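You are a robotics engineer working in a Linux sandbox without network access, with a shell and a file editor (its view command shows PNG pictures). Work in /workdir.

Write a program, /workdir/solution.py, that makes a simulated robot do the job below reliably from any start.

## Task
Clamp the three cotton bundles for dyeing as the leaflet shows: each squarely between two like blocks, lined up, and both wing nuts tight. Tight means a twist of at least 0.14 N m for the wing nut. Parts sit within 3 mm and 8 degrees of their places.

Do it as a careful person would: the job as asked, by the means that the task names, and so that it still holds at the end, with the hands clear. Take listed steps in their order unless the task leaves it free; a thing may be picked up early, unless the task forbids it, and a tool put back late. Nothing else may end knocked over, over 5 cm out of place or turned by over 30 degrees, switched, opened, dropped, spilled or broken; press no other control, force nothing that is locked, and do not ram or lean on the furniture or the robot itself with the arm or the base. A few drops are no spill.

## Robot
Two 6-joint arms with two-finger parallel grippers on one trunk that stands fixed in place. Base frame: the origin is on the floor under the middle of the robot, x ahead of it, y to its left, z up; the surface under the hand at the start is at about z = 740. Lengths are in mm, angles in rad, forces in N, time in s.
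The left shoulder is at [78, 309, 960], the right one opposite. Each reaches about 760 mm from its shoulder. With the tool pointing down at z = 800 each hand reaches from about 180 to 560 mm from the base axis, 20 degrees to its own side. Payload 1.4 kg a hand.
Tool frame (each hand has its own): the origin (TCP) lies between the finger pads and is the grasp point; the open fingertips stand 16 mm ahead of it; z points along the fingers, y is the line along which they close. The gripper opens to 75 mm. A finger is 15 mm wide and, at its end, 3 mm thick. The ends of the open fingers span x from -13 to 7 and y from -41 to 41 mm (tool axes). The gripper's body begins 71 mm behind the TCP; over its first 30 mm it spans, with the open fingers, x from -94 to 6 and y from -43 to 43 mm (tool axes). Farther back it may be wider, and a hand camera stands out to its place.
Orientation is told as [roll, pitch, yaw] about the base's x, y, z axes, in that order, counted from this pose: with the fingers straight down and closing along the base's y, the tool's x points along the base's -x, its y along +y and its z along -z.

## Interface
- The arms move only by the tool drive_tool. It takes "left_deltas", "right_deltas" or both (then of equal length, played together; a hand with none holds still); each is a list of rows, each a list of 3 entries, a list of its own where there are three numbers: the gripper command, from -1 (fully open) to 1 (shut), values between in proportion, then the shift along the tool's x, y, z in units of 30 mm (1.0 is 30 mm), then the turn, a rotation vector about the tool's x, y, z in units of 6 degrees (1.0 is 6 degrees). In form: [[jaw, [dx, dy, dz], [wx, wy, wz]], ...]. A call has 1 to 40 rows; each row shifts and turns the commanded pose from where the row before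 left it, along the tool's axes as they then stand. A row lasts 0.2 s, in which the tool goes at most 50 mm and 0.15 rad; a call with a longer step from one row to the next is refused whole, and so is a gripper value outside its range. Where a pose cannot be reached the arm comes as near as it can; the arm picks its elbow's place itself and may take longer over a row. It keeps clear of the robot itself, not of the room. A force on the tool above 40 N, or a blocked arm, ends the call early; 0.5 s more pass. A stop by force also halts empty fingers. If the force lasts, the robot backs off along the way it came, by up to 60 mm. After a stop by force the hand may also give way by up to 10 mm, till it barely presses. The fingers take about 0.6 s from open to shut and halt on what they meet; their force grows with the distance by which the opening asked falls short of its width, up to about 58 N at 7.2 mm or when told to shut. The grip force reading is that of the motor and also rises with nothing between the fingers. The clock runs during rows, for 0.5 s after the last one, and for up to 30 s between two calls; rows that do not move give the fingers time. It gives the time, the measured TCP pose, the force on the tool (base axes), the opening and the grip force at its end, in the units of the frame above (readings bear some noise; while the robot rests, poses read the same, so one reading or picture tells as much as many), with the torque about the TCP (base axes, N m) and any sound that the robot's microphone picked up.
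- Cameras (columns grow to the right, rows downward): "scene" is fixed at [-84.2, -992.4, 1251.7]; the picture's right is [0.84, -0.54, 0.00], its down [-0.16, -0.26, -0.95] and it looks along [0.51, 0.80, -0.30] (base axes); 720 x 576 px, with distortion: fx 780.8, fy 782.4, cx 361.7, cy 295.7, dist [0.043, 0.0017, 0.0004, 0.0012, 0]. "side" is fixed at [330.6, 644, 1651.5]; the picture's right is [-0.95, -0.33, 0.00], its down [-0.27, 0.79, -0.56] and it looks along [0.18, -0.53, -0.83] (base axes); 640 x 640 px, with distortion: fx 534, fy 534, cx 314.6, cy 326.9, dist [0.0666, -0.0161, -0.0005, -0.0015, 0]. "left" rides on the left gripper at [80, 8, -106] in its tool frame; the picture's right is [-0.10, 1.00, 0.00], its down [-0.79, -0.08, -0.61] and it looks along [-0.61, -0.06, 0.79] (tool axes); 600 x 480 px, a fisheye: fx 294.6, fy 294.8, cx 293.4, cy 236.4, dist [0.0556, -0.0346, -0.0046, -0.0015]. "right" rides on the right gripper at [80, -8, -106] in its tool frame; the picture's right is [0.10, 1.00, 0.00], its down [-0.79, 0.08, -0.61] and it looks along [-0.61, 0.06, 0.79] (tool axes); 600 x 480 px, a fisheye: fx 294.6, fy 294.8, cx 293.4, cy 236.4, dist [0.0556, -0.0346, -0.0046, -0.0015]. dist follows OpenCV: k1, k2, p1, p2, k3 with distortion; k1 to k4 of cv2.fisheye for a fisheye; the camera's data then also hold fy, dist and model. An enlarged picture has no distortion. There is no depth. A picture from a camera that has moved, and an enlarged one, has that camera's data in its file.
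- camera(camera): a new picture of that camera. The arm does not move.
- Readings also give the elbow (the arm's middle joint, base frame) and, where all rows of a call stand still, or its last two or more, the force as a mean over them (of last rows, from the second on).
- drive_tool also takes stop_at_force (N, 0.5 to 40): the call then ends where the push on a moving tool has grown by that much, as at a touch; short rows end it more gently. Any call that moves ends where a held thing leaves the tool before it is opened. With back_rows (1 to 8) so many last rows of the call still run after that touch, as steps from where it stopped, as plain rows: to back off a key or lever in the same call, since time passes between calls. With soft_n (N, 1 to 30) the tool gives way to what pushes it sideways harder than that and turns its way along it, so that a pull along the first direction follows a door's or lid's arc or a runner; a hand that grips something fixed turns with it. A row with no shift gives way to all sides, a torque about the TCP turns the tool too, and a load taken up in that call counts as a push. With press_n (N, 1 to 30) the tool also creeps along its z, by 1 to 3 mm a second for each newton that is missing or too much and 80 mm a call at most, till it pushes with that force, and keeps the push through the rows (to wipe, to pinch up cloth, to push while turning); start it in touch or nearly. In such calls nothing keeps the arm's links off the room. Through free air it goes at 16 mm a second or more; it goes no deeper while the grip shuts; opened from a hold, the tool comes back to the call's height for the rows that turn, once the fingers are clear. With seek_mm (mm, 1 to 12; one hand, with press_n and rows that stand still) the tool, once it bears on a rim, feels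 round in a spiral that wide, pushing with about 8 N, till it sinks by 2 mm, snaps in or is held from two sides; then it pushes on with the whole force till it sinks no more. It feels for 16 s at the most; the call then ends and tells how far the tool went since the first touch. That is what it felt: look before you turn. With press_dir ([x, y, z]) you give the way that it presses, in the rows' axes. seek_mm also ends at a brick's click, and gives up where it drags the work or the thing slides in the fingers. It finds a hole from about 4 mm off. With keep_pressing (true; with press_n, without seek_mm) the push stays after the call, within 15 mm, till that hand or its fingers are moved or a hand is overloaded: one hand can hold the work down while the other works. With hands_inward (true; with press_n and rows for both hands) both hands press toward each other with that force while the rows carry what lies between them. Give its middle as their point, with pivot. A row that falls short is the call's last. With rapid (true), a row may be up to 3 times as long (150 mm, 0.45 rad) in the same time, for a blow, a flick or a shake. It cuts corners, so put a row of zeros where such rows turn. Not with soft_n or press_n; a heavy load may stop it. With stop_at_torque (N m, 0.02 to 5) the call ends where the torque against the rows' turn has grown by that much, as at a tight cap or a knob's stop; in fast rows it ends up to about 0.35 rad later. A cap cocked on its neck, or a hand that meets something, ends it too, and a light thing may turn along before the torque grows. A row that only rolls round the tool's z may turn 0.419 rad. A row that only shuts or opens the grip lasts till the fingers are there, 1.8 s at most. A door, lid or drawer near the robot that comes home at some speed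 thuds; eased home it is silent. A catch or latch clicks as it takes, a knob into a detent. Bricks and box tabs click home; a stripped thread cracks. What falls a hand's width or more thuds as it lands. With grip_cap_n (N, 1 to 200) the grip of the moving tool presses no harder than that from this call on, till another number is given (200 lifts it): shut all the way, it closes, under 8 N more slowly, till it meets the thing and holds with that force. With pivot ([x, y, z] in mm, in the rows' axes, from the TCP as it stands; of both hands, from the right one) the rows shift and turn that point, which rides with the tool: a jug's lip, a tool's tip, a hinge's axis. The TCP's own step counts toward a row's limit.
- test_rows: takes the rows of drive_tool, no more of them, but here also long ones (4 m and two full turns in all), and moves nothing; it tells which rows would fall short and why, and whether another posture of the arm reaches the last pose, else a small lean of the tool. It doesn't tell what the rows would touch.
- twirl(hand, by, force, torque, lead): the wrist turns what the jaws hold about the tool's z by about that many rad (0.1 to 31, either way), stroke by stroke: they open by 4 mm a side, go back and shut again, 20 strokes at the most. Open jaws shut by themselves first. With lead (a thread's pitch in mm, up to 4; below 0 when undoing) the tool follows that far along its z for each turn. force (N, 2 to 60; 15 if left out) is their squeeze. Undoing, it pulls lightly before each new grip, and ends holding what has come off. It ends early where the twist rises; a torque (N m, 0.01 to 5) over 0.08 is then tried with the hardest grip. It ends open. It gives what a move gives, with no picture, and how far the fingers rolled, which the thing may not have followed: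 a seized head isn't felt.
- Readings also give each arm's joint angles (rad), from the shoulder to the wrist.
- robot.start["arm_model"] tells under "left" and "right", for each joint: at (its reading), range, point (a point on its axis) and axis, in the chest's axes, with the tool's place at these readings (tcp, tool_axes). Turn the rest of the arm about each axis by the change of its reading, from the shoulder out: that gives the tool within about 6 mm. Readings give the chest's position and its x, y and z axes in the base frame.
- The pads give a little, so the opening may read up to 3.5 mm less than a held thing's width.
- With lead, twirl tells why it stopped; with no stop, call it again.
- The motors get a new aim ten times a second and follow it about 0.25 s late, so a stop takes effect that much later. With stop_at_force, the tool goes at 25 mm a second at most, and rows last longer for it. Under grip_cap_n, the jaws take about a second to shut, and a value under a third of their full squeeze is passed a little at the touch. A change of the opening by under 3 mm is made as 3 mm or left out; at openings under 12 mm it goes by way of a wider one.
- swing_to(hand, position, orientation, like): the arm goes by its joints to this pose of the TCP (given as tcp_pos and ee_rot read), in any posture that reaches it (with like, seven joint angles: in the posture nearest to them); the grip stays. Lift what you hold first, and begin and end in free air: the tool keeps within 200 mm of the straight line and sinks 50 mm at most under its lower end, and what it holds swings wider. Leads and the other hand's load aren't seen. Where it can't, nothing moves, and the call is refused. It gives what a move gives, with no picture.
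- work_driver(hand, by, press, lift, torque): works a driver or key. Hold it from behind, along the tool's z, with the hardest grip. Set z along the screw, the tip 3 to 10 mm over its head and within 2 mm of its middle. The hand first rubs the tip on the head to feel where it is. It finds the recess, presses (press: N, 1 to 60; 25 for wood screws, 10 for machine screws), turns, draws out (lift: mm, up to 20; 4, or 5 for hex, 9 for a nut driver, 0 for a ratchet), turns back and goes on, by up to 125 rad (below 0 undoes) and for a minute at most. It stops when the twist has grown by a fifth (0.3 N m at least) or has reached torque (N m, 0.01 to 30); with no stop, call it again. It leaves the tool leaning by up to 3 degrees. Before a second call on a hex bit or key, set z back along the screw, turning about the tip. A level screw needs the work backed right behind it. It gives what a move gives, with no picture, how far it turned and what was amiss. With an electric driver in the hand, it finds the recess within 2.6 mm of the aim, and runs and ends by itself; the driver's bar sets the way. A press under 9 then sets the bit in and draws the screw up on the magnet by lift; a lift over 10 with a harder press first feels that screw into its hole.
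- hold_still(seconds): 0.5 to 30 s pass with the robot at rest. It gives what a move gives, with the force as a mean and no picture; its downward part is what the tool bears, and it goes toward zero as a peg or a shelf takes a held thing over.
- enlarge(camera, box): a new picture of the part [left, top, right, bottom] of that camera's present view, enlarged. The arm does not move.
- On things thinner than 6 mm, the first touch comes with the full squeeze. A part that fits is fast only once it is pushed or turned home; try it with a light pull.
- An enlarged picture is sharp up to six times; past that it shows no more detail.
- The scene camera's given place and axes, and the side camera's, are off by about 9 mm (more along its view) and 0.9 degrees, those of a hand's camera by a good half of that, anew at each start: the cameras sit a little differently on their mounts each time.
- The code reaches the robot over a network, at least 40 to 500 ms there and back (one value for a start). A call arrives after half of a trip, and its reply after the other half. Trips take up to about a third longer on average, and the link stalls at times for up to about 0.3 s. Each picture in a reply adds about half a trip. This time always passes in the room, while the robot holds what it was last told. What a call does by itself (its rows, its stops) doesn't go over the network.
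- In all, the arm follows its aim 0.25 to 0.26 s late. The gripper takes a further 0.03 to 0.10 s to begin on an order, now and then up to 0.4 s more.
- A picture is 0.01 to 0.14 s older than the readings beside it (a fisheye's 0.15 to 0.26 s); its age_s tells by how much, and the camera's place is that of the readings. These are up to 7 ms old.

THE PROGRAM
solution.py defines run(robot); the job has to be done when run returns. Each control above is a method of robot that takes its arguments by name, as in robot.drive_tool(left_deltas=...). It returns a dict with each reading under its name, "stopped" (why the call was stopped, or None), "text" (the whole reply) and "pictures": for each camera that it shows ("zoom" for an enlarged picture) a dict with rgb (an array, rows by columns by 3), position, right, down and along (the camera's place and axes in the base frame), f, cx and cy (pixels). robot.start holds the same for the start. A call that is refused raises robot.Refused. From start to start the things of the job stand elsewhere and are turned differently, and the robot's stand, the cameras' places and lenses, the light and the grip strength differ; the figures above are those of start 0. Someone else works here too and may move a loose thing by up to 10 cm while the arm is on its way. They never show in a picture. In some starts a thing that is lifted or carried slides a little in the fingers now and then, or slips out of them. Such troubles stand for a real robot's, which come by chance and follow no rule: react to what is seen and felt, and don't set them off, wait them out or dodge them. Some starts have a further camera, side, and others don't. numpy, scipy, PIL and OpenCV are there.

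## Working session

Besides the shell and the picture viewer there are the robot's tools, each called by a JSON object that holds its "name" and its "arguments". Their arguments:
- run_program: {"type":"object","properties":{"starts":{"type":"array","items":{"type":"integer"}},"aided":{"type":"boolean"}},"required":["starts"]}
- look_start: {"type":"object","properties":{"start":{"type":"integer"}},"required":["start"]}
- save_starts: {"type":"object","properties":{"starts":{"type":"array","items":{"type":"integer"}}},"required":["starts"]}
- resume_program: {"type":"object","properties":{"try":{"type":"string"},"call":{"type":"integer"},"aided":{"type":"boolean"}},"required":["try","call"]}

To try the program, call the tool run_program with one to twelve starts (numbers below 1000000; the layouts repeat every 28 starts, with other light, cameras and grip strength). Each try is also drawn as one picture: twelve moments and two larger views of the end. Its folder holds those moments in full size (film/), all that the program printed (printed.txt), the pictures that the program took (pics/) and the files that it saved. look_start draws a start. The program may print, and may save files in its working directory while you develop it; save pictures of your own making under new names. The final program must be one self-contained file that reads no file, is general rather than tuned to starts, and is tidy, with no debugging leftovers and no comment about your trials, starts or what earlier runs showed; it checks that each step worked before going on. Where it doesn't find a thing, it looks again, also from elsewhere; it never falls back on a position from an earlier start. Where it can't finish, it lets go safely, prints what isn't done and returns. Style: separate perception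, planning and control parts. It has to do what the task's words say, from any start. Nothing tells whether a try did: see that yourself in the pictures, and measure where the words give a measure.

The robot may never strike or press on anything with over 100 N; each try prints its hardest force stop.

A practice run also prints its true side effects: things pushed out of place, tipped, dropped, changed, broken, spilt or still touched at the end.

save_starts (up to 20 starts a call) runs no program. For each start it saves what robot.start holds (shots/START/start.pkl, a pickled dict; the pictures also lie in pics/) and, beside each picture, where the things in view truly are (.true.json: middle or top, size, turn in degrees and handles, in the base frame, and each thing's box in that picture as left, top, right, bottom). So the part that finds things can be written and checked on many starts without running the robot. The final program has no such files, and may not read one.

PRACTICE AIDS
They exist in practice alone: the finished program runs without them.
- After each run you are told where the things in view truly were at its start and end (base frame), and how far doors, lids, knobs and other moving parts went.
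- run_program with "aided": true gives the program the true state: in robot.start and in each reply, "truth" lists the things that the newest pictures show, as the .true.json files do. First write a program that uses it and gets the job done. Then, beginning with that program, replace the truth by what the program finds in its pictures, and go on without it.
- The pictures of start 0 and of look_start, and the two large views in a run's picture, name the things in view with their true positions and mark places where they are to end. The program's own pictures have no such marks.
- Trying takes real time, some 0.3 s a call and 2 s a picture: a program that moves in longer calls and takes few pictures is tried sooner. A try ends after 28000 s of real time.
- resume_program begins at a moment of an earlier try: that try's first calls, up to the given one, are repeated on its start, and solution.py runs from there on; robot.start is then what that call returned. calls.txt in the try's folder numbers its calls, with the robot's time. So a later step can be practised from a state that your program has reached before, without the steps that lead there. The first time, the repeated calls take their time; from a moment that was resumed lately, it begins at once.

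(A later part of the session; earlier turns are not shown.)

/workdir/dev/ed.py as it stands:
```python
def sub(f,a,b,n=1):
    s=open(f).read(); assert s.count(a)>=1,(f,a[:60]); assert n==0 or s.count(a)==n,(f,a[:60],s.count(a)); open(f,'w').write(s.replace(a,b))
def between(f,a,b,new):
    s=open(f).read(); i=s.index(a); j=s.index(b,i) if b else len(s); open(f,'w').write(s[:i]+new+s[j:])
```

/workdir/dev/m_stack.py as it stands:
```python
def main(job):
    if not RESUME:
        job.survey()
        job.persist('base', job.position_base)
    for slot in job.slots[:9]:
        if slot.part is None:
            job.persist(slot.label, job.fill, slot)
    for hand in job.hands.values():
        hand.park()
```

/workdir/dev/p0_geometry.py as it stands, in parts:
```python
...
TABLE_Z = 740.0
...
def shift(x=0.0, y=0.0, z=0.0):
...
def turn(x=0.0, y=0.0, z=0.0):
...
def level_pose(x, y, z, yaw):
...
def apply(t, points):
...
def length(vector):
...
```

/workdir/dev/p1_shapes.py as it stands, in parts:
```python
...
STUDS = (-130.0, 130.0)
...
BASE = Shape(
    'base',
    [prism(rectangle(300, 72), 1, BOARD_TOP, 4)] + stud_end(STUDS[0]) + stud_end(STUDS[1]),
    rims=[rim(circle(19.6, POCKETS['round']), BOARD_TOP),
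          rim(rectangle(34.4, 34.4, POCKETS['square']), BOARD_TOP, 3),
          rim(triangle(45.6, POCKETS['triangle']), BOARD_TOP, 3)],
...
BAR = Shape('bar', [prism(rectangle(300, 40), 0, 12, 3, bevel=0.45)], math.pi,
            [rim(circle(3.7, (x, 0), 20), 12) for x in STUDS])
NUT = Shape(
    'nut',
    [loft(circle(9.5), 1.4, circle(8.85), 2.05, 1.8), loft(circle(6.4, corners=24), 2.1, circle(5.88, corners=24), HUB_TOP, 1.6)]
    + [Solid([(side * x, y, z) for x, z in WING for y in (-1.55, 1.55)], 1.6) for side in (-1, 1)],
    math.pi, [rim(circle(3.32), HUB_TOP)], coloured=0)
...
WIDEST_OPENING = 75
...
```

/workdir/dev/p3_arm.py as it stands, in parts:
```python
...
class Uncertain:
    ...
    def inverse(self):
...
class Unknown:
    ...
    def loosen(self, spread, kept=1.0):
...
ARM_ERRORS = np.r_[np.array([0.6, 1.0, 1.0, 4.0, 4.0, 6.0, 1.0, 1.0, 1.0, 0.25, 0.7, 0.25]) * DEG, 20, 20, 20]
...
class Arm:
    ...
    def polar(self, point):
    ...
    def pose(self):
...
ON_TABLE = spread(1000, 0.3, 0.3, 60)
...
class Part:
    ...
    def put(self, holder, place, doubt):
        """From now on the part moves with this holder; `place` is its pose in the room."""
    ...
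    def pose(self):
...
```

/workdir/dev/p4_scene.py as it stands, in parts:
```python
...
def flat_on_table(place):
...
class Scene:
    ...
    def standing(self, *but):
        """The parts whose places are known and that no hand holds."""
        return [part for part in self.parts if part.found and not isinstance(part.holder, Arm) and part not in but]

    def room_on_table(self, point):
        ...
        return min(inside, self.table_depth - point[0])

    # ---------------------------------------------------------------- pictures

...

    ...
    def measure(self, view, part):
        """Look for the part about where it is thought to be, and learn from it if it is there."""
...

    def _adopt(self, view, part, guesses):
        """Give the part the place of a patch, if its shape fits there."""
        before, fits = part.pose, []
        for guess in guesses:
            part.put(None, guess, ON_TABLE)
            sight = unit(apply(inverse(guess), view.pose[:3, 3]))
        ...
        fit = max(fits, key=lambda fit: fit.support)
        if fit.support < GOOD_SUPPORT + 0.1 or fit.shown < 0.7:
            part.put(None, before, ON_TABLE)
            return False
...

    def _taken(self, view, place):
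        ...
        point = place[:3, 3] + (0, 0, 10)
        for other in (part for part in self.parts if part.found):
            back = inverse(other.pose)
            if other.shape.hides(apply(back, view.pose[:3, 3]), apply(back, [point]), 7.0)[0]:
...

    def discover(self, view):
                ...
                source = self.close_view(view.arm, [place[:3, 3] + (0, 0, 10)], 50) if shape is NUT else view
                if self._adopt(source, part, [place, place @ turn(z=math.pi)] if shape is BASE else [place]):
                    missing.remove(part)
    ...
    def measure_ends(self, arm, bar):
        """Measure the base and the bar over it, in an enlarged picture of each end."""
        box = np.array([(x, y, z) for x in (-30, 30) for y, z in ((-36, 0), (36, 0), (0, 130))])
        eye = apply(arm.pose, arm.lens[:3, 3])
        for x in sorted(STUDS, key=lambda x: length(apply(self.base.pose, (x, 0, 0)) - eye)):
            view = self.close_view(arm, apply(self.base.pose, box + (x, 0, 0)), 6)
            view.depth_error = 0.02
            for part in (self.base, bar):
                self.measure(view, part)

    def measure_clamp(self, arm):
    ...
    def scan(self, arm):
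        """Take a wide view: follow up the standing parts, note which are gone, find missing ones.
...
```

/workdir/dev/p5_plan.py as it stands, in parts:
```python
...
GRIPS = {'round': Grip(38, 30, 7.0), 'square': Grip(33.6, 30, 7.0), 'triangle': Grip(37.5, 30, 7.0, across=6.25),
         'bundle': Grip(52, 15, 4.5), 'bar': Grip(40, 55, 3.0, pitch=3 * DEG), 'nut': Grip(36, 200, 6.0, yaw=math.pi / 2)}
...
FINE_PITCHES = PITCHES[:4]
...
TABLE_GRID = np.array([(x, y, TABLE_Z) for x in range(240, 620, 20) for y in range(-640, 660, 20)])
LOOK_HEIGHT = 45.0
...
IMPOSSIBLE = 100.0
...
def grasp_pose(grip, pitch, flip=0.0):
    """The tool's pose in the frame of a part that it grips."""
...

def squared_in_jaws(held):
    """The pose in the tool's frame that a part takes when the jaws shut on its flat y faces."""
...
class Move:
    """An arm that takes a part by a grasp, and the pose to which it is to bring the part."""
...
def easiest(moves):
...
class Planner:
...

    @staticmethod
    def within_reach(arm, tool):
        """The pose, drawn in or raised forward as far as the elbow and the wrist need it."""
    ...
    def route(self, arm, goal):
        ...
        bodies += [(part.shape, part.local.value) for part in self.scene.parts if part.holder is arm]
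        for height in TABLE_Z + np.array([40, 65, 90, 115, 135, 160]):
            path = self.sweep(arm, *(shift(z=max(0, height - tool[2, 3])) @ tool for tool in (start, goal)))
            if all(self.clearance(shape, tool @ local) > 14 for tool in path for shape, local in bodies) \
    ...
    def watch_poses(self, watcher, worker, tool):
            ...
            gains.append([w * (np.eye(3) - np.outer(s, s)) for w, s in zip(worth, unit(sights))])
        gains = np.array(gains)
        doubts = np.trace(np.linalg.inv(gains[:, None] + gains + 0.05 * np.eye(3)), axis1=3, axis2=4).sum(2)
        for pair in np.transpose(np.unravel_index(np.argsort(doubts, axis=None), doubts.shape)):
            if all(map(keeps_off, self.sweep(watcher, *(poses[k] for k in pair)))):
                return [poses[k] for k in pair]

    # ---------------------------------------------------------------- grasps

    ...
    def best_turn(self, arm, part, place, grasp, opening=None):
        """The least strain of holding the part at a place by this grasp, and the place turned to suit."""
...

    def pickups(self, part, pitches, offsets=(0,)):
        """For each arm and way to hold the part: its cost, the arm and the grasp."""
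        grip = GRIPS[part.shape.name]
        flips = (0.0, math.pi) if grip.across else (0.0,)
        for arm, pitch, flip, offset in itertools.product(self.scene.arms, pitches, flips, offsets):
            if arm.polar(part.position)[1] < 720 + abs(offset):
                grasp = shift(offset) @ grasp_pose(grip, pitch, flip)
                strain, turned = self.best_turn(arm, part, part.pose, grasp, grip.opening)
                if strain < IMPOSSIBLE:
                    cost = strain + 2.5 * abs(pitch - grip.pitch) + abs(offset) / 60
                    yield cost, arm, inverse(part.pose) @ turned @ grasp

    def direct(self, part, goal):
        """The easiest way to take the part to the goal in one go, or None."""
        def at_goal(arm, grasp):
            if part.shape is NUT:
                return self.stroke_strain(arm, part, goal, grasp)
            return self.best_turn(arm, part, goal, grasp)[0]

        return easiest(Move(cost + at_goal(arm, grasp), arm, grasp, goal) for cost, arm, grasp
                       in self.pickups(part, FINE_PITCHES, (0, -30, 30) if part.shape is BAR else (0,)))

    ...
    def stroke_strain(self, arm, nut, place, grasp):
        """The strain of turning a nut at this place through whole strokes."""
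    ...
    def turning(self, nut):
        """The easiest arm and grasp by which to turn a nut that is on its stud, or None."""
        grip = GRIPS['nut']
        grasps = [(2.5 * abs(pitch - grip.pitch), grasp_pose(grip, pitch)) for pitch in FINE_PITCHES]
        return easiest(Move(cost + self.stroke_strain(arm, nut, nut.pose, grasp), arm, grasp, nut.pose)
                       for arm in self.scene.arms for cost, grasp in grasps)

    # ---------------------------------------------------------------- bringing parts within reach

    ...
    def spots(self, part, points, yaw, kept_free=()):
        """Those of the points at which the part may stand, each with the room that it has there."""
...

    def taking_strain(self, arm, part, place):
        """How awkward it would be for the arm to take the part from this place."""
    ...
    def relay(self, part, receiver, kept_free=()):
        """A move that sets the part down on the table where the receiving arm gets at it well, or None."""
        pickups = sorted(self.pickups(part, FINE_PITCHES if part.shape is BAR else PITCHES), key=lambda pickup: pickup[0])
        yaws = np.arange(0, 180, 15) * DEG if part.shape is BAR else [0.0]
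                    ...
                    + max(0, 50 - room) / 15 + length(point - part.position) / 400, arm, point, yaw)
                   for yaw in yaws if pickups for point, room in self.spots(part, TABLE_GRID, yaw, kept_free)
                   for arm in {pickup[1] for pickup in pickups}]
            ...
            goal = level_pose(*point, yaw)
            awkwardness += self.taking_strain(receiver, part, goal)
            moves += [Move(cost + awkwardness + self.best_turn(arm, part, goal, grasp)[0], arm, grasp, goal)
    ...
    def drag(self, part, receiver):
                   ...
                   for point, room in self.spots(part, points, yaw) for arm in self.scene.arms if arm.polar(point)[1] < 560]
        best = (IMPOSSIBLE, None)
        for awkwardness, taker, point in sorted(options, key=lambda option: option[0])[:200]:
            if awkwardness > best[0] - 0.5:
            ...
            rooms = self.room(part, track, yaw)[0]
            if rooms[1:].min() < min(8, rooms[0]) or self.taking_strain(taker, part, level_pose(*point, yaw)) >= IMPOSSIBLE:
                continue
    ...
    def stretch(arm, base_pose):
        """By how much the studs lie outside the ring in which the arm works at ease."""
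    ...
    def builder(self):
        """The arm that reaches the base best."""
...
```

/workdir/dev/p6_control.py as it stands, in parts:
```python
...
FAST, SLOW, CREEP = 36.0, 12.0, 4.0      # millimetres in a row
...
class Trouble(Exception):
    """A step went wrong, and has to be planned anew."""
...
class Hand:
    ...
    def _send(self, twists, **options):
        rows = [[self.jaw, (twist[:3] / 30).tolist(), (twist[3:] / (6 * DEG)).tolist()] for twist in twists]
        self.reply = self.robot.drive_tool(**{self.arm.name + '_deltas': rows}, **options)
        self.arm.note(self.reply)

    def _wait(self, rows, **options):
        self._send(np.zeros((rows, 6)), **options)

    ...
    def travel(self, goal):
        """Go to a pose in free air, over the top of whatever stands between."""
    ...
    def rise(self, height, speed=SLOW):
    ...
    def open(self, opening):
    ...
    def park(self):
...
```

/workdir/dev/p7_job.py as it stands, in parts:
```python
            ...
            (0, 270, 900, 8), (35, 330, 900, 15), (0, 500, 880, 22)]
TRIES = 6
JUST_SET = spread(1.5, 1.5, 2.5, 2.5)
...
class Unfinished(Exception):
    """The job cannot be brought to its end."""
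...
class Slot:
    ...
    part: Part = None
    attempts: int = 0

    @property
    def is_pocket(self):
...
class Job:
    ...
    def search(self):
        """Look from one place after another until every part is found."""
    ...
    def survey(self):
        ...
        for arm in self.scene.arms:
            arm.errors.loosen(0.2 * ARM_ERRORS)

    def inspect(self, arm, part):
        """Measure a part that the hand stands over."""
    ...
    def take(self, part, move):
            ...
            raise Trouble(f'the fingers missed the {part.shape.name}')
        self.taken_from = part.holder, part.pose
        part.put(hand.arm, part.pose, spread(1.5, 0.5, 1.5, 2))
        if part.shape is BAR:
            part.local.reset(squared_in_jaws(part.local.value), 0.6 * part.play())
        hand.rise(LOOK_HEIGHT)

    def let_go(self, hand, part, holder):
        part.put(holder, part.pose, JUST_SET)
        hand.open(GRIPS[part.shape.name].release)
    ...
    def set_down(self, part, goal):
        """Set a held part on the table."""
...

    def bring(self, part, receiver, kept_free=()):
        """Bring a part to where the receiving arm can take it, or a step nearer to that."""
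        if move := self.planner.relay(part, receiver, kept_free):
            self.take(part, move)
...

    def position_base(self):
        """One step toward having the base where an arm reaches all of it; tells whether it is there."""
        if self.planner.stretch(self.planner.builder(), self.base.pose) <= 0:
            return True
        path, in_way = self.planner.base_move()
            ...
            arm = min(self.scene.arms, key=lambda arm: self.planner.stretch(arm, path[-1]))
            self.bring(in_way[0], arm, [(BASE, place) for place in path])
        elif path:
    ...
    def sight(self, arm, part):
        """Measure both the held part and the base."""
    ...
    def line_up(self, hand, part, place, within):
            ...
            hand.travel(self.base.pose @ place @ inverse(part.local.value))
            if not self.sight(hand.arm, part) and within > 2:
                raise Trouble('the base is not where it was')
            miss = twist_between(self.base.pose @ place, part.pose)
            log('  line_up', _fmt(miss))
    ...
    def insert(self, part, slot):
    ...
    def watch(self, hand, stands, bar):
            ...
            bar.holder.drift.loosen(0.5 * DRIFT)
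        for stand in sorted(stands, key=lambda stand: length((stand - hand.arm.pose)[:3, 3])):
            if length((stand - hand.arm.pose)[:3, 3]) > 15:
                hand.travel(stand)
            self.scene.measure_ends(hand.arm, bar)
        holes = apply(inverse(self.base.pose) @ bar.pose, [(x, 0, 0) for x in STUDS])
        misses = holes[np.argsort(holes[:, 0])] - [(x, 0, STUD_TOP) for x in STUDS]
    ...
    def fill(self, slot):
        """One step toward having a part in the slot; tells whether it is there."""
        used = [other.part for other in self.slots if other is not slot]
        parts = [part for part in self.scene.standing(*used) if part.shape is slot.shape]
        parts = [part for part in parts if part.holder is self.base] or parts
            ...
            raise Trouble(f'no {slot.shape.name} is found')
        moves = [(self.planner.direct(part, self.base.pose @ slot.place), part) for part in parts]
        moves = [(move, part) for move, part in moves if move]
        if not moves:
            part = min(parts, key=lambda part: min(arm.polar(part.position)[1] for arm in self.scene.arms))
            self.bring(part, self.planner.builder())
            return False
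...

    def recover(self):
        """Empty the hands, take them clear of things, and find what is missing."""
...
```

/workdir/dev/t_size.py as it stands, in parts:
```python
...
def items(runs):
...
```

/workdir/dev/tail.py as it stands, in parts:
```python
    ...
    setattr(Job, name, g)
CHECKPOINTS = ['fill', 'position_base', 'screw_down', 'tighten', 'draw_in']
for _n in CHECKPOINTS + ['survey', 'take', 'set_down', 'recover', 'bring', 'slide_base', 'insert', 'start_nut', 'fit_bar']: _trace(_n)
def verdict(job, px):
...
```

```bash
cd /workdir/dev; cat > /tmp/e2.py <<'EOF'
import sys; sys.path.insert(0,'/workdir/dev')
from ed import *
f='p5_plan.py'
sub(f,'''def squared_in_jaws(''','''def ways_to_hold(shape, pitches):
    """The grasps of a kind of part at these pitches, each with its cost."""
    grip = GRIPS[shape.name]
    return [(2.5 * abs(pitch - grip.pitch), grasp_pose(grip, pitch, flip))
            for pitch in pitches for flip in ((0.0, math.pi) if grip.across else (0.0,))]


def squared_in_jaws(''')
between(f,'    def pickups(','    @staticmethod\n    def stroke_room','''    def pickups(self, part, pitches, offsets=(0,)):
        """For each arm and way to hold the part: its cost, the arm and the grasp."""
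        for arm, (cost, way), offset in itertools.product(self.scene.arms, ways_to_hold(part.shape, pitches), offsets):
            if arm.polar(part.position)[1] < 720 + abs(offset):
                grasp = shift(offset) @ way
                strain, turned = self.best_turn(arm, part, part.pose, grasp, GRIPS[part.shape.name].opening)
                if strain < IMPOSSIBLE:
                    yield strain + cost + abs(offset) / 60, arm, inverse(part.pose) @ turned @ grasp

    def goal_strain(self, arm, part, goal, grasp):
        """The strain of holding the part at its goal; a nut also has to be turned there."""
        if part.shape is NUT:
            return self.stroke_strain(arm, part, goal, grasp)
        return self.best_turn(arm, part, goal, grasp)[0]

    def direct(self, part, goal):
        """The easiest way to take the part to the goal in one go, or None."""
        return easiest(Move(cost + self.goal_strain(arm, part, goal, grasp), arm, grasp, goal) for cost, arm, grasp
                       in self.pickups(part, FINE_PITCHES, (0, -30, 30) if part.shape is BAR else (0,)))

''')
between(f,'''        grip = GRIPS['nut']
        grasps = [(2.5''','    # ------','''        return easiest(Move(cost + self.stroke_strain(arm, nut, nut.pose, grasp), arm, grasp, nut.pose)
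                       for arm in self.scene.arms for cost, grasp in ways_to_hold(NUT, FINE_PITCHES))

''')
between(f,'    def taking_strain(','        pickups = sorted(','''    def useful_grasps(self, arm, part, goal=None):
        """The grasps by which the arm could take the part on to its goal, if it has one."""
        grasps = [grasp for _, grasp in ways_to_hold(part.shape, FINE_PITCHES[:3])]
        return [grasp for grasp in grasps if goal is not None and self.goal_strain(arm, part, goal, grasp) < IMPOSSIBLE] or grasps

    def taking_strain(self, arm, part, place, grasps):
        """How awkward it would be for the arm to take the part from this place by one of the grasps."""
        return min(self.best_turn(arm, part, place, grasp, GRIPS[part.shape.name].opening)[0] for grasp in grasps)

    def relay(self, part, receiver, final_goal, kept_free):
        """A move that sets the part down on the table where the receiving arm gets at it well, or None."""
        grasps = self.useful_grasps(receiver, part, final_goal)
        elsewhere = TABLE_GRID[np.linalg.norm(TABLE_GRID - part.position, axis=1) > 30]
''')
sub(f,'self.spots(part, TABLE_GRID, yaw, kept_free)','self.spots(part, elsewhere, yaw, kept_free)')
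sub(f,'self.taking_strain(receiver, part, goal)','self.taking_strain(receiver, part, goal, grasps)')
sub(f,'''        best = (IMPOSSIBLE, None)
''','''        best, grasps = (IMPOSSIBLE, None), self.useful_grasps(receiver, part)
''')
sub(f,'level_pose(*point, yaw)) >= IMPOSSIBLE','level_pose(*point, yaw), grasps) >= IMPOSSIBLE')
sub(f,'''        gains = np.array(gains)
''','''        gains = np.reshape(gains, (-1, 2, 3, 3))
''')
sub(f,'''                return [poses[k] for k in pair]
''','''                return [poses[k] for k in pair]
        return []
''')

f='p4_scene.py'
sub(f,'''        return [part for part in self.parts if part.found and not isinstance(part.holder, Arm) and part not in but]
''','''        holders = (None, self.base) if self.base.found else (None,)
        return [part for part in self.parts if part.found and part.holder in holders and part not in but]
''')
sub(f,'''fit.shown < 0.7:
            part.put(None, before''','''fit.shown < (0.4 if part is self.base and any(each.settled for each in self.parts) else 0.7):
            part.put(None, before''')
sub(f,'''        for other in (part for part in self.parts if part.found):
''','''        for other in self.standing() + [part for part in self.parts if isinstance(part.holder, Arm)]:
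''')
sub(f,'''        """Measure the base and the bar over it, in an enlarged picture of each end."""
''','''        """Measure the base and the bar over it, in an enlarged picture of each end; tells whether the bar was seen."""
''')
sub(f,'''        eye = apply(arm.pose, arm.lens[:3, 3])
        for x in sorted(STUDS''','''        eye, seen = apply(arm.pose, arm.lens[:3, 3]), False
        for x in sorted(STUDS''')
sub(f,'''            for part in (self.base, bar):
                self.measure(view, part)
''','''            self.measure(view, self.base)
            seen |= self.measure(view, bar)
        return seen
''')

f='p6_control.py'
sub(f,'''        self.reply = self.robot.drive_tool(**{self.arm.name + '_deltas': rows}, **options)
''','''        try:
            self.reply = self.robot.drive_tool(**{self.arm.name + '_deltas': rows}, **options)
        except self.robot.Refused as refusal:
            raise Trouble(str(refusal)) from refusal
''')

f='p7_job.py'
sub(f,'TRIES = 6','TRIES = 10')
sub(f,'''    def bring(self, part, receiver, kept_free=()):''','''    def bring(self, part, receiver, final_goal=None, kept_free=()):''')
sub(f,'relay(part, receiver, kept_free)','relay(part, receiver, final_goal, kept_free)')
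sub(f,'self.bring(in_way[0], arm, [(BASE','self.bring(in_way[0], arm, kept_free=[(BASE')
sub(f,'self.bring(part, self.planner.builder())','self.bring(part, self.planner.builder(), goal)')
sub(f,'''        moves = [(self.planner.direct(part, self.base.pose @ slot.place), part) for part in parts]
''','''        goal = self.base.pose @ slot.place
        moves = [(self.planner.direct(part, goal), part) for part in parts]
''')
sub(f,'''    def position_base(self):
        """One step toward having the base where an arm reaches all of it; tells whether it is there."""
        if self.planner.stretch(self.planner.builder(), self.base.pose) <= 0:
''','''    def position_base(self, leeway=0):
        """One step toward having the base where an arm reaches all of it; tells whether it is there."""
        if not self.base.found:
            raise Trouble('the base is not found')
        if self.planner.stretch(self.planner.builder(), self.base.pose) <= leeway:
''')
sub(f,'''        used = [other.part for other in self.slots if other is not slot]
''','''        if not self.position_base(leeway=20 if slot.shape is not NUT else math.inf):
            return False
        used = [other.part for other in self.slots if other is not slot]
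''')
sub(f,'''        for stand in sorted(stands, key=lambda stand: length((stand - hand.arm.pose)[:3, 3])):
            if length((stand - hand.arm.pose)[:3, 3]) > 15:
                hand.travel(stand)
            self.scene.measure_ends(hand.arm, bar)
''','''        seen = False
        for stand in sorted(stands, key=lambda stand: length((stand - hand.arm.pose)[:3, 3])):
            if length((stand - hand.arm.pose)[:3, 3]) > 15:
                hand.travel(stand)
            seen |= self.scene.measure_ends(hand.arm, bar)
        if not seen:
            raise Trouble('the bar is not seen over the base')
''')
sub(f,'''            if not self.sight(hand.arm, part) and within > 2:
''','''            if not self.sight(hand.arm, part) and within > 2:
                self.base.found = False
''')
sub(f,'''    attempts: int = 0
''','''    attempts: int = 0
    tight: bool = False
''')
sub(f,'''                hand.rise(LOOK_HEIGHT)
                return True
        raise Trouble('the nut does not come tight')''','''                hand.rise(LOOK_HEIGHT)
                slot.tight = True
                return True
        raise Trouble('the nut does not come tight')''')
between(f,'    def recover(self):',None,'''    def empty_hands(self):
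        """Put back what the hands hold, and note what they have lost."""
        for arm, hand in self.hands.items():
            for part in self.scene.parts:
                if part.holder is arm and abs(arm.opening - GRIPS[part.shape.name].width) < 6:
                    self.set_down(part, flat_on_table(self.taken_from[1]))
                elif part.holder is arm:
                    part.put(None, flat_on_table(part.pose), ON_TABLE)
                    part.found = False
            if hand.jaw > 0.99:
                hand.open(min(WIDEST_OPENING, arm.opening + 14))

    def recover(self):
        """Empty the hands, and find what is missing."""
        self.empty_hands()
        for arm, hand in self.hands.items():
            if arm.pose[2, 3] < TABLE_Z + 130 and not all(part.found for part in self.scene.parts):
                hand.rise(TABLE_Z + 140 - arm.pose[2, 3], FAST)
                self.scene.scan(arm)
        self.search()

    def persist(self, step, *arguments):
        """Repeat a step until it tells that it is done."""
        trouble = None
        for _ in range(TRIES):
            try:
                if trouble:
                    self.recover()
                trouble = None
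                if step(*arguments):
                    return
            except Trouble as error:
                trouble = error
        raise Unfinished(trouble or 'a step did not work out')

    def stand_back(self):
        with contextlib.suppress(Trouble):
            self.empty_hands()
        for hand in self.hands.values():
            with contextlib.suppress(Trouble):
                hand.park()

    def run(self):
        try:
            self.persist(self.survey)
            self.persist(self.position_base)
            for slot in self.slots:
                self.persist(self.fill, slot)
            for slot in self.slots[-2:]:
                self.persist(self.tighten, slot)
        except Unfinished as reason:
            print(f'Stopped: {reason}.')
        self.stand_back()
        undone = [f'the {slot.label} is not in place' for slot in self.slots if slot.part is None]
        undone += [f'the {slot.label} is not tight' for slot in self.slots[-2:] if not slot.tight]
        print('Not done: ' + '; '.join(undone) + '.' if undone else 'The three bundles are clamped and both wing nuts are tight.')


def run(robot):
    Job(robot).run()
''')
sub(f,'''            arm.errors.loosen(0.2 * ARM_ERRORS)
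''','''            arm.errors.loosen(0.2 * ARM_ERRORS)
        return True
''')
sub('tail.py',"CHECKPOINTS = ['fill', 'position_base', 'screw_down', 'tighten', 'draw_in']","CHECKPOINTS = ['fill', 'slide_base', 'tighten', 'draw_in']")
sub('tail.py',"'bring', 'slide_base', 'insert'","'bring', 'insert'")
sub('m_stack.py',"job.persist('base', job.position_base)","job.persist(job.position_base)")
sub('m_stack.py',"job.persist(slot.label, job.fill","job.persist(job.fill")
EOF
python /tmp/e2.py; cat t_plan.py
```

```text
from lib import *
from layouts import truth,start
import time
class R: pass
def make(s):
    r=R(); r.start=start(s); sc=Scene(r); T=truth(s); P=[]
    for t in T:
        n=t['name']; k=[k for k in('round','square','triangle','bundle','bar','base','nut') if k in n]
        if not k: continue
        p=[p for p in sc.parts if p.shape.name==k[0] and not p.found][0]; p.put(None,true_pose(t),NUDGED); p.found=True
    for a in sc.arms:
        v=View(r.start['pictures'][a.name]); v.arm=a; sc._note_table(v)
    pts=np.vstack([apply(p.pose,p.shape.corners)[:,:2] for p in sc.parts if p.found])
    o=np.vstack([sc.table_outline,pts]); lo,hi=o.min(0),o.max(0); sc.table_depth=pts[:,0].max()+25
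    sc.table_outline=np.float32([(lo[0]+8,lo[1]),(850,lo[1]),(850,max(hi[1],lo[1]+1100)),(lo[0]+8,max(hi[1],lo[1]+1100))])
    return sc,[t for t in T if 'leaflet' in t['name']]
def bring(pl,p,a,out,kept=()):
    t0=time.time(); m=pl.relay(p,a,kept)
    if m:
        if p.shape is BAR: out.append('bar>%s%s%d'%(m.arm.name[0],m.goal[:2,3].astype(int),yaw_of(m.goal)/DEG)+'(%.0fs)'%(time.time()-t0))
        p.put(None,m.goal,NUDGED); return True
    d=pl.drag(p,a)
    if d:
        arm,tools=d; step=(apply(tools[-1],(0,0,16))-apply(tools[0],(0,0,16)))*(1,1,0)
        out.append('%s~%s%s tilt%d roll%d(%.0fs)'%(p.shape.name,arm.name[0],step[:2].astype(int),tilt_of(tools[0])/DEG,arm.joints(tools[0])[5]/DEG,time.time()-t0))
        p.put(None,shift(*step)@p.pose,NUDGED); return True
    out.append('STUCK '+p.shape.name+'(%.0fs)'%(time.time()-t0)); return False
def play(sc,out):
    pl=Planner(sc); b=sc.base
    a=pl.builder(); st=pl.stretch(a,b.pose); out+=['stretch',int(st)]
    if st>0:
        path,way=pl.base_move()
        if path is None: out+=['NO BASE MOVE']; return
        for p in way: bring(pl,p,min(sc.arms,key=lambda a:pl.stretch(a,path[-1])),out,[(BASE,q) for q in path])
        m=pl.stud_grasp(path); out+=['->',(path[-1]-b.pose)[:2,3].astype(int),int(wrap(yaw_of(path[-1])-yaw_of(b.pose))/DEG),[p.shape.name for p in way],m.arm.name if m else 'NO STUD']
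        b.put(None,path[-1],NUDGED); a=pl.builder()
    out+=[a.name,'|']; rel=0
    for sl in leaflet_slots():
        for n in range(5):
            ps=[p for p in sc.standing() if p.shape is sl.shape and p.holder is None]
            ms=[(m,p) for p in ps for m in [pl.direct(p,b.pose@sl.place)] if m]
            if ms: p=min(ms,key=lambda o:o[0].cost)[1]; break
            p=min(ps,key=lambda p:min(x.polar(p.position)[1] for x in sc.arms)); rel+=1
            if not bring(pl,p,a,out): break
        else: out.append('LOOP '+sl.label)
        p.put(b,b.pose@sl.place,NUDGED)
    out.append('moves %d'%rel)
if __name__=='__main__':
  for s in map(int,sys.argv[1:]) if sys.argv[1:] else range(28):
    t0=time.time(); sc,lf=make(s); out=[s]; play(sc,out)
    print(*out,'%.0fs'%(time.time()-t0),flush=True)
```

```bash
cd /workdir/dev; cat > /tmp/e3.py <<'EOF'
import sys; sys.path.insert(0,'/workdir/dev')
from ed import *
f='p7_job.py'
sub(f,'''        self.taken_from = part.holder, part.pose
''','''        if part.holder is None:
            self.taken_from = flat_on_table(part.pose)
''')
sub(f,'self.set_down(part, flat_on_table(self.taken_from[1]))','self.set_down(part, self.taken_from)')
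f='p5_plan.py'
sub(f,'''        for height in TABLE_Z + np.array([40, 65, 90, 115, 135, 160]):
''','''        all_known = all(part.found for part in self.scene.parts)
        for height in TABLE_Z + np.array([40, 65, 90, 115, 135, 160] if all_known else [160]):
''')
f='p4_scene.py'
sub(f,'''        before, fits = part.pose, []
        for guess in guesses:
''','''        before, fits, guesses = part.pose, [], [place]
        laden = any(other.holder is part for other in self.parts)
        if part is self.base:
            guesses.append(place @ turn(z=math.pi))
        if laden:
            guesses = [max(guesses, key=lambda guess: guess[:3, 0] @ before[:3, 0])]
        for guess in guesses:
''')
sub(f,'def _adopt(self, view, part, guesses):','def _adopt(self, view, part, place):')
sub(f,'(0.4 if part is self.base and any(each.settled for each in self.parts) else 0.7)','(0.4 if laden else 0.7)')
sub(f,'self._adopt(source, part, [place, place @ turn(z=math.pi)] if shape is BASE else [place])','self._adopt(source, part, place)')
sub('t_plan.py','def bring(pl,p,a,out,kept=()):','def bring(pl,p,a,out,kept=(),goal=None):')
sub('t_plan.py','pl.relay(p,a,kept)','pl.relay(p,a,goal,kept)')
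sub('t_plan.py','if not bring(pl,p,a,out): break','if not bring(pl,p,a,out,(),b.pose@sl.place): break')
EOF
python /tmp/e3.py; export OMP_NUM_THREADS=1 OPENBLAS_NUM_THREADS=1; (python t_plan.py $(seq 0 13) > /tmp/a.txt 2>&1 &  python t_plan.py $(seq 14 27) > /tmp/b.txt 2>&1; wait); cat /tmp/a.txt /tmp/b.txt | cut -c1-190
```

```text
0 stretch 51 -> [-60  40] 0 [] left left | bar~r[-140  -20] tilt24 roll85(5s) bar>r[480   0]165(1s) moves 6 13s
1 stretch 98 -> [-120   20] 0 ['bundle', 'bundle'] right right | bar~l[-40   0] tilt3 roll85(0s) bar>l[320 120]90(1s) moves 7 9s
2 stretch 83 -> [-80   0] -40 [] left left | bar~l[-160  100] tilt36 roll86(8s) moves 3 13s
3 stretch 34 -> [-60  20] 0 [] left left | bar~l[-160  140] tilt26 roll-85(1s) moves 5 5s
4 stretch 52 -> [-60  20] -12 [] right left | bundle~l[-180  140] tilt48 roll-87(25s) bar~l[-150  -40] tilt29 roll-86(3s) moves 4 32s
5 stretch -88 left | moves 0 3s
6 stretch -20 left | bar~l[ -90 -300] tilt11 roll85(1s) bar>r[400   0]119(1s) moves 5 6s
7 stretch -58 left | moves 1 3s
8 stretch 54 -> [-59   0] -24 [] right left | bar~r[-130   40] tilt18 roll-85(4s) moves 1 8s
9 stretch -58 left | moves 0 3s
10 stretch 24 -> [-19  20] -11 [] left left | bar~l[-160  280] tilt21 roll85(1s) moves 5 10s
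11 stretch 32 -> [19 20] 40 [] left left | moves 1 4s
12 stretch 105 -> [-100   39] -12 ['triangle'] right left | moves 3 5s
13 stretch 26 -> [20 20] -12 [] left left | moves 0 4s
14 stretch 46 -> [-60   0] -12 ['bundle'] left left | bar~l[-50 260] tilt29 roll86(3s) moves 1 9s
15 stretch 52 -> [-60  20] -12 [] right left | bar~l[-70  20] tilt11 roll-85(0s) moves 3 4s
16 stretch -5 left | moves 0 3s
17 stretch 43 -> [-40   0] -11 [] left left | square~l[-160  -80] tilt29 roll86(5s) bar~l[-130   80] tilt21 roll85(1s) moves 6 11s
18 stretch 95 -> [-60   0] -39 [] right left | bar~l[-80 180] tilt14 roll85(0s) moves 4 5s
19 stretch 0 -> [-20   0] 0 [] left left | bar~l[ -90 -160] tilt33 roll86(3s) moves 3 8s
20 stretch 70 -> [ 0 59] -40 [] left left | bar~l[-60 220] tilt21 roll85(3s) moves 2 8s
21 stretch -24 left | moves 0 3s
22 stretch -40 left | bar~l[-50 -20] tilt8 roll85(0s) moves 3 3s
23 stretch 107 -> [ -80 -180] -40 ['bundle', 'bundle', 'bundle', 'nut', 'nut'] left right | moves 1 9s
24 stretch 103 -> [ -19 -200] -40 ['bundle', 'bundle', 'nut'] left right | bundle~r[-100 -140] tilt21 roll-85(2s) bar~l[-140   80] tilt29 roll86(5s) moves 7 14s
25 stretch 115 -> [-100   60] -12 ['round', 'round'] right left | square~l[-170  -40] tilt33 roll86(3s) bar~l[-110   60] tilt21 roll-85(1s) moves 6 11s
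26 stretch 16 -> [-20  40] 24 ['triangle'] left left | moves 1 5s
27 stretch 58 -> [-60  19] -12 ['bundle'] right left | bar~r[ -90 -120] tilt21 roll-85(2s) moves 3 9s
```

```bash
cd /workdir/dev; python build.py
```

```text
2233 lines
```

{"name": "run_program", "arguments": {"starts": [30,32,34,36,38,51], "aided": true}}

```text
start 30: the program ran to its end; ended at 965 s after 487 calls; force stops 0; side effects: none; picture: runs/039_start30/film.png
truly, at the start (base frame, mm): dye clamp base middle [468.0, 145.0, 784.0], turned 136.0 degrees; round resist block middle [365.0, 339.0, 748.0], turned -174.0 degrees; round resist block middle [571.0, 455.0, 748.0], turned 18.0 degrees; folded cotton bundle middle [523.0, -58.0, 750.0], turned -61.0 degrees; square resist block middle [554.0, 311.0, 748.0], turned -95.0 degrees; square resist block middle [591.0, 520.0, 748.0], turned -85.0 degrees; folded cotton bundle middle [601.0, -213.0, 750.0], turned -115.0 degrees; triangle resist block middle [444.0, 534.0, 748.0], turned -47.0 degrees; triangle resist block middle [471.0, 381.0, 748.0], turned 76.0 degrees; folded cotton bundle middle [470.0, -299.0, 750.0], turned -88.0 degrees; clamp bar middle [687.0, 72.0, 746.0], turned -72.0 degrees; wing nut middle [392.0, -53.0, 750.0], turned -131.0 degrees; wing nut middle [456.0, -185.0, 750.0], turned -92.0 degrees
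truly, at the end (base frame, mm): dye clamp base middle [387.0, 138.0, 784.0], turned 100.0 degrees; round resist block middle [398.0, 64.0, 796.0], turned 74.0 degrees; round resist block middle [399.0, 63.0, 760.0], turned -99.0 degrees; folded cotton bundle middle [400.0, 62.0, 778.0], turned 10.0 degrees; square resist block middle [386.0, 138.0, 760.0], turned -80.0 degrees; square resist block middle [386.0, 137.0, 796.0], turned -80.0 degrees; folded cotton bundle middle [373.0, 214.0, 778.0], turned -171.0 degrees; triangle resist block middle [381.0, 209.0, 796.0], turned -140.0 degrees; triangle resist block middle [380.0, 219.0, 760.0], turned -21.0 degrees; folded cotton bundle middle [386.0, 138.0, 778.0], turned -80.0 degrees; clamp bar middle [387.0, 139.0, 810.0], turned -80.0 degrees; wing nut middle [485.0, 333.0, 750.0], turned -85.0 degrees; wing nut middle [409.0, 10.0, 832.0], turned -138.0 degrees; centre medallion middle [455.0, -715.0, 744.0], turned -90.0 degrees; red fabric petal middle [401.0, -815.0, 746.0], turned -88.0 degrees
Stopped: a step did not work out.
Not done: the wing nut by the triangle blocks is not in place; the wing nut by the round blocks is not tight; the wing nut by the triangle blocks is not tight.
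ro(0 1|0) sq(0 1|0) tr(-0 0|-1) bu(-1 0|0) bu(0 1|0) bu(1 1|-1) ro(1 2|0) sq(-1 1|0) tr(0 1|-0) ba(1 -0|0) nu(0 1|832)
calls 487 sim 964.5 cpu 129 missing []

start 32: the program ran to its end; ended at 1405 s after 738 calls; force stops 0; side effects: none; picture: runs/039_start32/film.png
truly, at the start (base frame, mm): dye clamp base middle [475.0, 152.0, 784.0], turned -74.0 degrees; round resist block middle [421.0, 408.0, 748.0], turned -65.0 degrees; round resist block middle [487.0, 374.0, 748.0], turned -110.0 degrees; folded cotton bundle middle [708.0, 17.0, 750.0], turned -122.0 degrees; square resist block middle [398.0, 480.0, 748.0], turned 69.0 degrees; square resist block middle [574.0, 513.0, 748.0], turned -88.0 degrees; folded cotton bundle middle [612.0, -104.0, 750.0], turned -14.0 degrees; triangle resist block middle [470.0, 595.0, 748.0], turned -88.0 degrees; triangle resist block middle [623.0, 329.0, 748.0], turned -105.0 degrees; folded cotton bundle middle [557.0, -210.0, 750.0], turned -127.0 degrees; clamp bar middle [701.0, 370.0, 746.0], turned 86.0 degrees; wing nut middle [418.0, -95.0, 750.0], turned -155.0 degrees; wing nut middle [467.0, -147.0, 750.0], turned -55.0 degrees
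truly, at the end (base frame, mm): dye clamp base middle [419.0, 171.0, 784.0], turned -90.0 degrees; round resist block middle [419.0, 246.0, 796.0], turned -87.0 degrees; round resist block middle [420.0, 247.0, 760.0], turned 173.0 degrees; folded cotton bundle middle [418.0, 96.0, 778.0], turned -180.0 degrees; square resist block middle [419.0, 171.0, 760.0], turned 0.0 degrees; square resist block middle [418.0, 171.0, 796.0], turned -91.0 degrees; folded cotton bundle middle [419.0, 172.0, 778.0], turned -180.0 degrees; triangle resist block middle [411.0, 91.0, 760.0], turned 150.0 degrees; triangle resist block middle [421.0, 96.0, 796.0], turned -90.0 degrees; folded cotton bundle middle [419.0, 247.0, 778.0], turned 90.0 degrees; clamp bar middle [419.0, 172.0, 810.0], turned -90.0 degrees; wing nut middle [420.0, 301.0, 826.0], turned -53.0 degrees; wing nut middle [419.0, 41.0, 826.0], turned -32.0 degrees; centre medallion middle [505.0, -665.0, 744.0], turned -90.0 degrees; red fabric petal middle [451.0, -765.0, 746.0], turned -88.0 degrees
The three bundles are clamped and both wing nuts are tight.
ro(0 1|0) sq(0 0|0) tr(-1 -1|0) bu(0 0|0) bu(-1 0|0) bu(-1 -1|0) ro(1 0|0) sq(0 -1|-1) tr(-1 -0|0) ba(-1 0|0) nu(-0 1|826) nu(0 0|826)
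calls 738 sim 1405.2 cpu 170 missing []

start 34: the program ran to its end; ended at 1215 s after 575 calls; force stops 0; side effects: none; picture: runs/039_start34/film.png
truly, at the start (base frame, mm): dye clamp base middle [486.0, 227.0, 784.0], turned 79.0 degrees; round resist block middle [303.0, 360.0, 748.0], turned -53.0 degrees; round resist block middle [366.0, 436.0, 748.0], turned -92.0 degrees; folded cotton bundle middle [336.0, 2.0, 750.0], turned -107.0 degrees; square resist block middle [452.0, 499.0, 748.0], turned -50.0 degrees; square resist block middle [544.0, 612.0, 748.0], turned -80.0 degrees; folded cotton bundle middle [559.0, -117.0, 750.0], turned -111.0 degrees; triangle resist block middle [321.0, 546.0, 748.0], turned -53.0 degrees; triangle resist block middle [446.0, 425.0, 748.0], turned -85.0 degrees; folded cotton bundle middle [520.0, -247.0, 750.0], turned -68.0 degrees; clamp bar middle [618.0, 165.0, 746.0], turned 99.0 degrees; wing nut middle [346.0, -82.0, 750.0], turned -138.0 degrees; wing nut middle [388.0, -159.0, 750.0], turned -77.0 degrees
truly, at the end (base frame, mm): dye clamp base middle [473.0, 237.0, 784.0], turned 74.0 degrees; round resist block middle [450.0, 165.0, 796.0], turned -109.0 degrees; round resist block middle [452.0, 165.0, 760.0], turned -53.0 degrees; folded cotton bundle middle [452.0, 165.0, 778.0], turned 164.0 degrees; square resist block middle [473.0, 238.0, 760.0], turned -106.0 degrees; square resist block middle [473.0, 238.0, 796.0], turned -107.0 degrees; folded cotton bundle middle [495.0, 310.0, 778.0], turned 163.0 degrees; triangle resist block middle [502.0, 313.0, 796.0], turned -47.0 degrees; triangle resist block middle [502.0, 313.0, 760.0], turned -47.0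 degrees; folded cotton bundle middle [472.0, 237.0, 778.0], turned 74.0 degrees; clamp bar middle [473.0, 238.0, 810.0], turned 74.0 degrees; wing nut middle [437.0, 112.0, 826.0], turned -35.0 degrees; wing nut middle [509.0, 362.0, 826.0], turned -39.0 degrees; centre medallion middle [405.0, -665.0, 744.0], turned -90.0 degrees; red fabric petal middle [351.0, -765.0, 746.0], turned -88.0 degrees; blue fabric petal middle [456.0, -766.0, 746.0], turned -79.0 degrees
The three bundles are clamped and both wing nuts are tight.
ro(1 0|0) sq(1 0|0) tr(-0 0|-1) bu(1 0|0) bu(-0 1|0) bu(0 -1|-1) ro(0 2|-0) sq(1 0|-1) tr(-0 0|-1) ba(1 0|0) nu(-0 0|826) nu(0 -0|826)
calls 575 sim 1214.8 cpu 136 missing []

start 36: the program ran to its end; ended at 1370 s after 594 calls; force stops 0; side effects: none; picture: runs/039_start36/film.png
truly, at the start (base frame, mm): dye clamp base middle [391.0, 47.0, 784.0], turned -71.0 degrees; round resist block middle [382.0, 247.0, 748.0], turned 77.0 degrees; round resist block middle [548.0, 430.0, 748.0], turned -90.0 degrees; folded cotton bundle middle [451.0, -162.0, 750.0], turned -161.0 degrees; square resist block middle [408.0, 369.0, 748.0], turned 100.0 degrees; square resist block middle [432.0, 499.0, 748.0], turned -68.0 degrees; folded cotton bundle middle [532.0, -241.0, 750.0], turned -103.0 degrees; triangle resist block middle [335.0, 387.0, 748.0], turned 84.0 degrees; triangle resist block middle [501.0, 247.0, 748.0], turned -49.0 degrees; folded cotton bundle middle [446.0, -374.0, 750.0], turned -69.0 degrees; clamp bar middle [586.0, -14.0, 746.0], turned 85.0 degrees; wing nut middle [340.0, -193.0, 750.0], turned -141.0 degrees; wing nut middle [436.0, -296.0, 750.0], turned -6.0 degrees
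truly, at the end (base frame, mm): dye clamp base middle [332.0, 48.0, 784.0], turned -89.0 degrees; round resist block middle [330.0, 125.0, 796.0], turned 28.0 degrees; round resist block middle [331.0, 124.0, 760.0], turned -174.0 degrees; folded cotton bundle middle [332.0, 124.0, 778.0], turned -90.0 degrees; square resist block middle [332.0, 48.0, 760.0], turned 90.0 degrees; square resist block middle [332.0, 49.0, 796.0], turned -90.0 degrees; folded cotton bundle middle [333.0, 47.0, 778.0], turned 1.0 degrees; triangle resist block middle [325.0, -22.0, 796.0], turned 30.0 degrees; triangle resist block middle [335.0, -28.0, 760.0], turned -89.0 degrees; folded cotton bundle middle [333.0, -29.0, 778.0], turned 1.0 degrees; clamp bar middle [555.0, -5.0, 746.0], turned 85.0 degrees; wing nut middle [340.0, -193.0, 750.0], turned -141.0 degrees; wing nut middle [436.0, -296.0, 750.0], turned -6.0 degrees; centre medallion middle [405.0, -765.0, 744.0], turned -90.0 degrees
Stopped: no bar is found.
Not done: the bar is not in place; the wing nut by the round blocks is not in place; the wing nut by the triangle blocks is not in place; the wing nut by the round blocks is not tight; the wing nut by the triangle blocks is not tight.
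ro(-0 0|0) sq(-0 0|-1) tr(0 -1|0) bu(0 1|-1) bu(1 1|0) bu(1 -0|0) ro(-1 -1|-0) sq(-1 0|-1) tr(-1 -1|-1)
calls 594 sim 1370.2 cpu 173 missing ['bar']

start 38: the program ran to its end; ended at 1584 s after 749 calls; force stops 1, the hardest at 40 N; side effects: none; picture: runs/039_start38/film.png
truly, at the start (base frame, mm): dye clamp base middle [456.0, 288.0, 784.0], turned 136.0 degrees; round resist block middle [439.0, 466.0, 748.0], turned 171.0 degrees; round resist block middle [632.0, 566.0, 748.0], turned -55.0 degrees; folded cotton bundle middle [513.0, 8.0, 750.0], turned -91.0 degrees; square resist block middle [434.0, 554.0, 748.0], turned -80.0 degrees; square resist block middle [566.0, 652.0, 748.0], turned -119.0 degrees; folded cotton bundle middle [601.0, -49.0, 750.0], turned -118.0 degrees; triangle resist block middle [522.0, 540.0, 748.0], turned -85.0 degrees; triangle resist block middle [547.0, 462.0, 748.0], turned -94.0 degrees; folded cotton bundle middle [420.0, -217.0, 750.0], turned 93.0 degrees; clamp bar middle [662.0, 233.0, 746.0], turned -91.0 degrees; wing nut middle [384.0, 70.0, 750.0], turned 154.0 degrees; wing nut middle [420.0, -79.0, 750.0], turned -73.0 degrees
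truly, at the end (base frame, mm): dye clamp base middle [411.0, 273.0, 784.0], turned 122.0 degrees; round resist block middle [451.0, 208.0, 760.0], turned 93.0 degrees; round resist block middle [451.0, 208.0, 796.0], turned -74.0 degrees; folded cotton bundle middle [452.0, 209.0, 778.0], turned -147.0 degrees; square resist block middle [411.0, 272.0, 760.0], turned -58.0 degrees; square resist block middle [410.0, 273.0, 796.0], turned -148.0 degrees; folded cotton bundle middle [369.0, 336.0, 778.0], turned -148.0 degrees; triangle resist block middle [379.0, 336.0, 760.0], turned -118.0 degrees; triangle resist block middle [376.0, 333.0, 796.0], turned -118.0 degrees; folded cotton bundle middle [411.0, 273.0, 778.0], turned -147.0 degrees; clamp bar middle [411.0, 272.0, 810.0], turned 122.0 degrees; wing nut middle [341.0, 383.0, 826.0], turned -46.0 degrees; wing nut middle [480.0, 163.0, 826.0], turned -46.0 degrees; centre medallion middle [455.0, -615.0, 744.0], turned -90.0 degrees; red fabric petal middle [401.0, -715.0, 746.0], turned -88.0 degrees; blue fabric petal middle [506.0, -716.0, 746.0], turned -79.0 degrees
The three bundles are clamped and both wing nuts are tight.
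ro(-0 1|0) sq(-1 1|0) tr(-0 1|-0) bu(-0 -1|1) bu(0 0|1) bu(-0 2|0) ro(-0 1|0) sq(1 1|0) tr(-1 5|-0) ba(-1 1|0) nu(0 -0|826) nu(0 1|826)
calls 749 sim 1583.8 cpu 177 missing []

start 51: the program ran to its end; ended at 1342 s after 661 calls; force stops 0; side effects: none; picture: runs/039_start51/film.png
truly, at the start (base frame, mm): dye clamp base middle [480.0, 111.0, 784.0], turned 179.0 degrees; round resist block middle [304.0, 324.0, 748.0], turned -33.0 degrees; round resist block middle [566.0, 400.0, 748.0], turned -125.0 degrees; folded cotton bundle middle [583.0, -3.0, 750.0], turned -129.0 degrees; square resist block middle [411.0, 363.0, 748.0], turned -106.0 degrees; square resist block middle [486.0, 553.0, 748.0], turned 14.0 degrees; folded cotton bundle middle [478.0, -151.0, 750.0], turned -74.0 degrees; triangle resist block middle [486.0, 640.0, 748.0], turned -178.0 degrees; triangle resist block middle [477.0, 328.0, 748.0], turned -80.0 degrees; folded cotton bundle middle [501.0, -225.0, 750.0], turned -88.0 degrees; clamp bar middle [474.0, 227.0, 746.0], turned 6.0 degrees; wing nut middle [484.0, -78.0, 750.0], turned 45.0 degrees; wing nut middle [307.0, -72.0, 750.0], turned -62.0 degrees
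truly, at the end (base frame, mm): dye clamp base middle [409.0, 290.0, 784.0], turned -145.0 degrees; round resist block middle [470.0, 334.0, 796.0], turned -39.0 degrees; round resist block middle [471.0, 334.0, 760.0], turned -107.0 degrees; folded cotton bundle middle [348.0, 246.0, 778.0], turned -55.0 degrees; square resist block middle [409.0, 290.0, 796.0], turned -54.0 degrees; square resist block middle [409.0, 291.0, 760.0], turned -55.0 degrees; folded cotton bundle middle [471.0, 334.0, 778.0], turned -144.0 degrees; triangle resist block middle [338.0, 249.0, 796.0], turned 95.0 degrees; triangle resist block middle [348.0, 244.0, 760.0], turned -145.0 degrees; folded cotton bundle middle [410.0, 290.0, 778.0], turned -55.0 degrees; clamp bar middle [409.0, 290.0, 810.0], turned 35.0 degrees; wing nut middle [302.0, 215.0, 826.0], turned 69.0 degrees; wing nut middle [515.0, 365.0, 826.0], turned -66.0 degrees; centre medallion middle [405.0, -665.0, 744.0], turned -90.0 degrees; red fabric petal middle [351.0, -765.0, 746.0], turned -88.0 degrees; blue fabric petal middle [456.0, -766.0, 746.0], turned -79.0 degrees
The three bundles are clamped and both wing nuts are tight.
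ro(-0 -0|0) sq(-1 -1|0) tr(0 0|0) bu(-0 -0|1) bu(-1 1|0) bu(-1 1|0) ro(1 -1|0) sq(0 -0|1) tr(0 -0|0) ba(0 -0|0) nu(0 -1|826) nu(1 0|826)
calls 661 sim 1342.2 cpu 140 missing []
```

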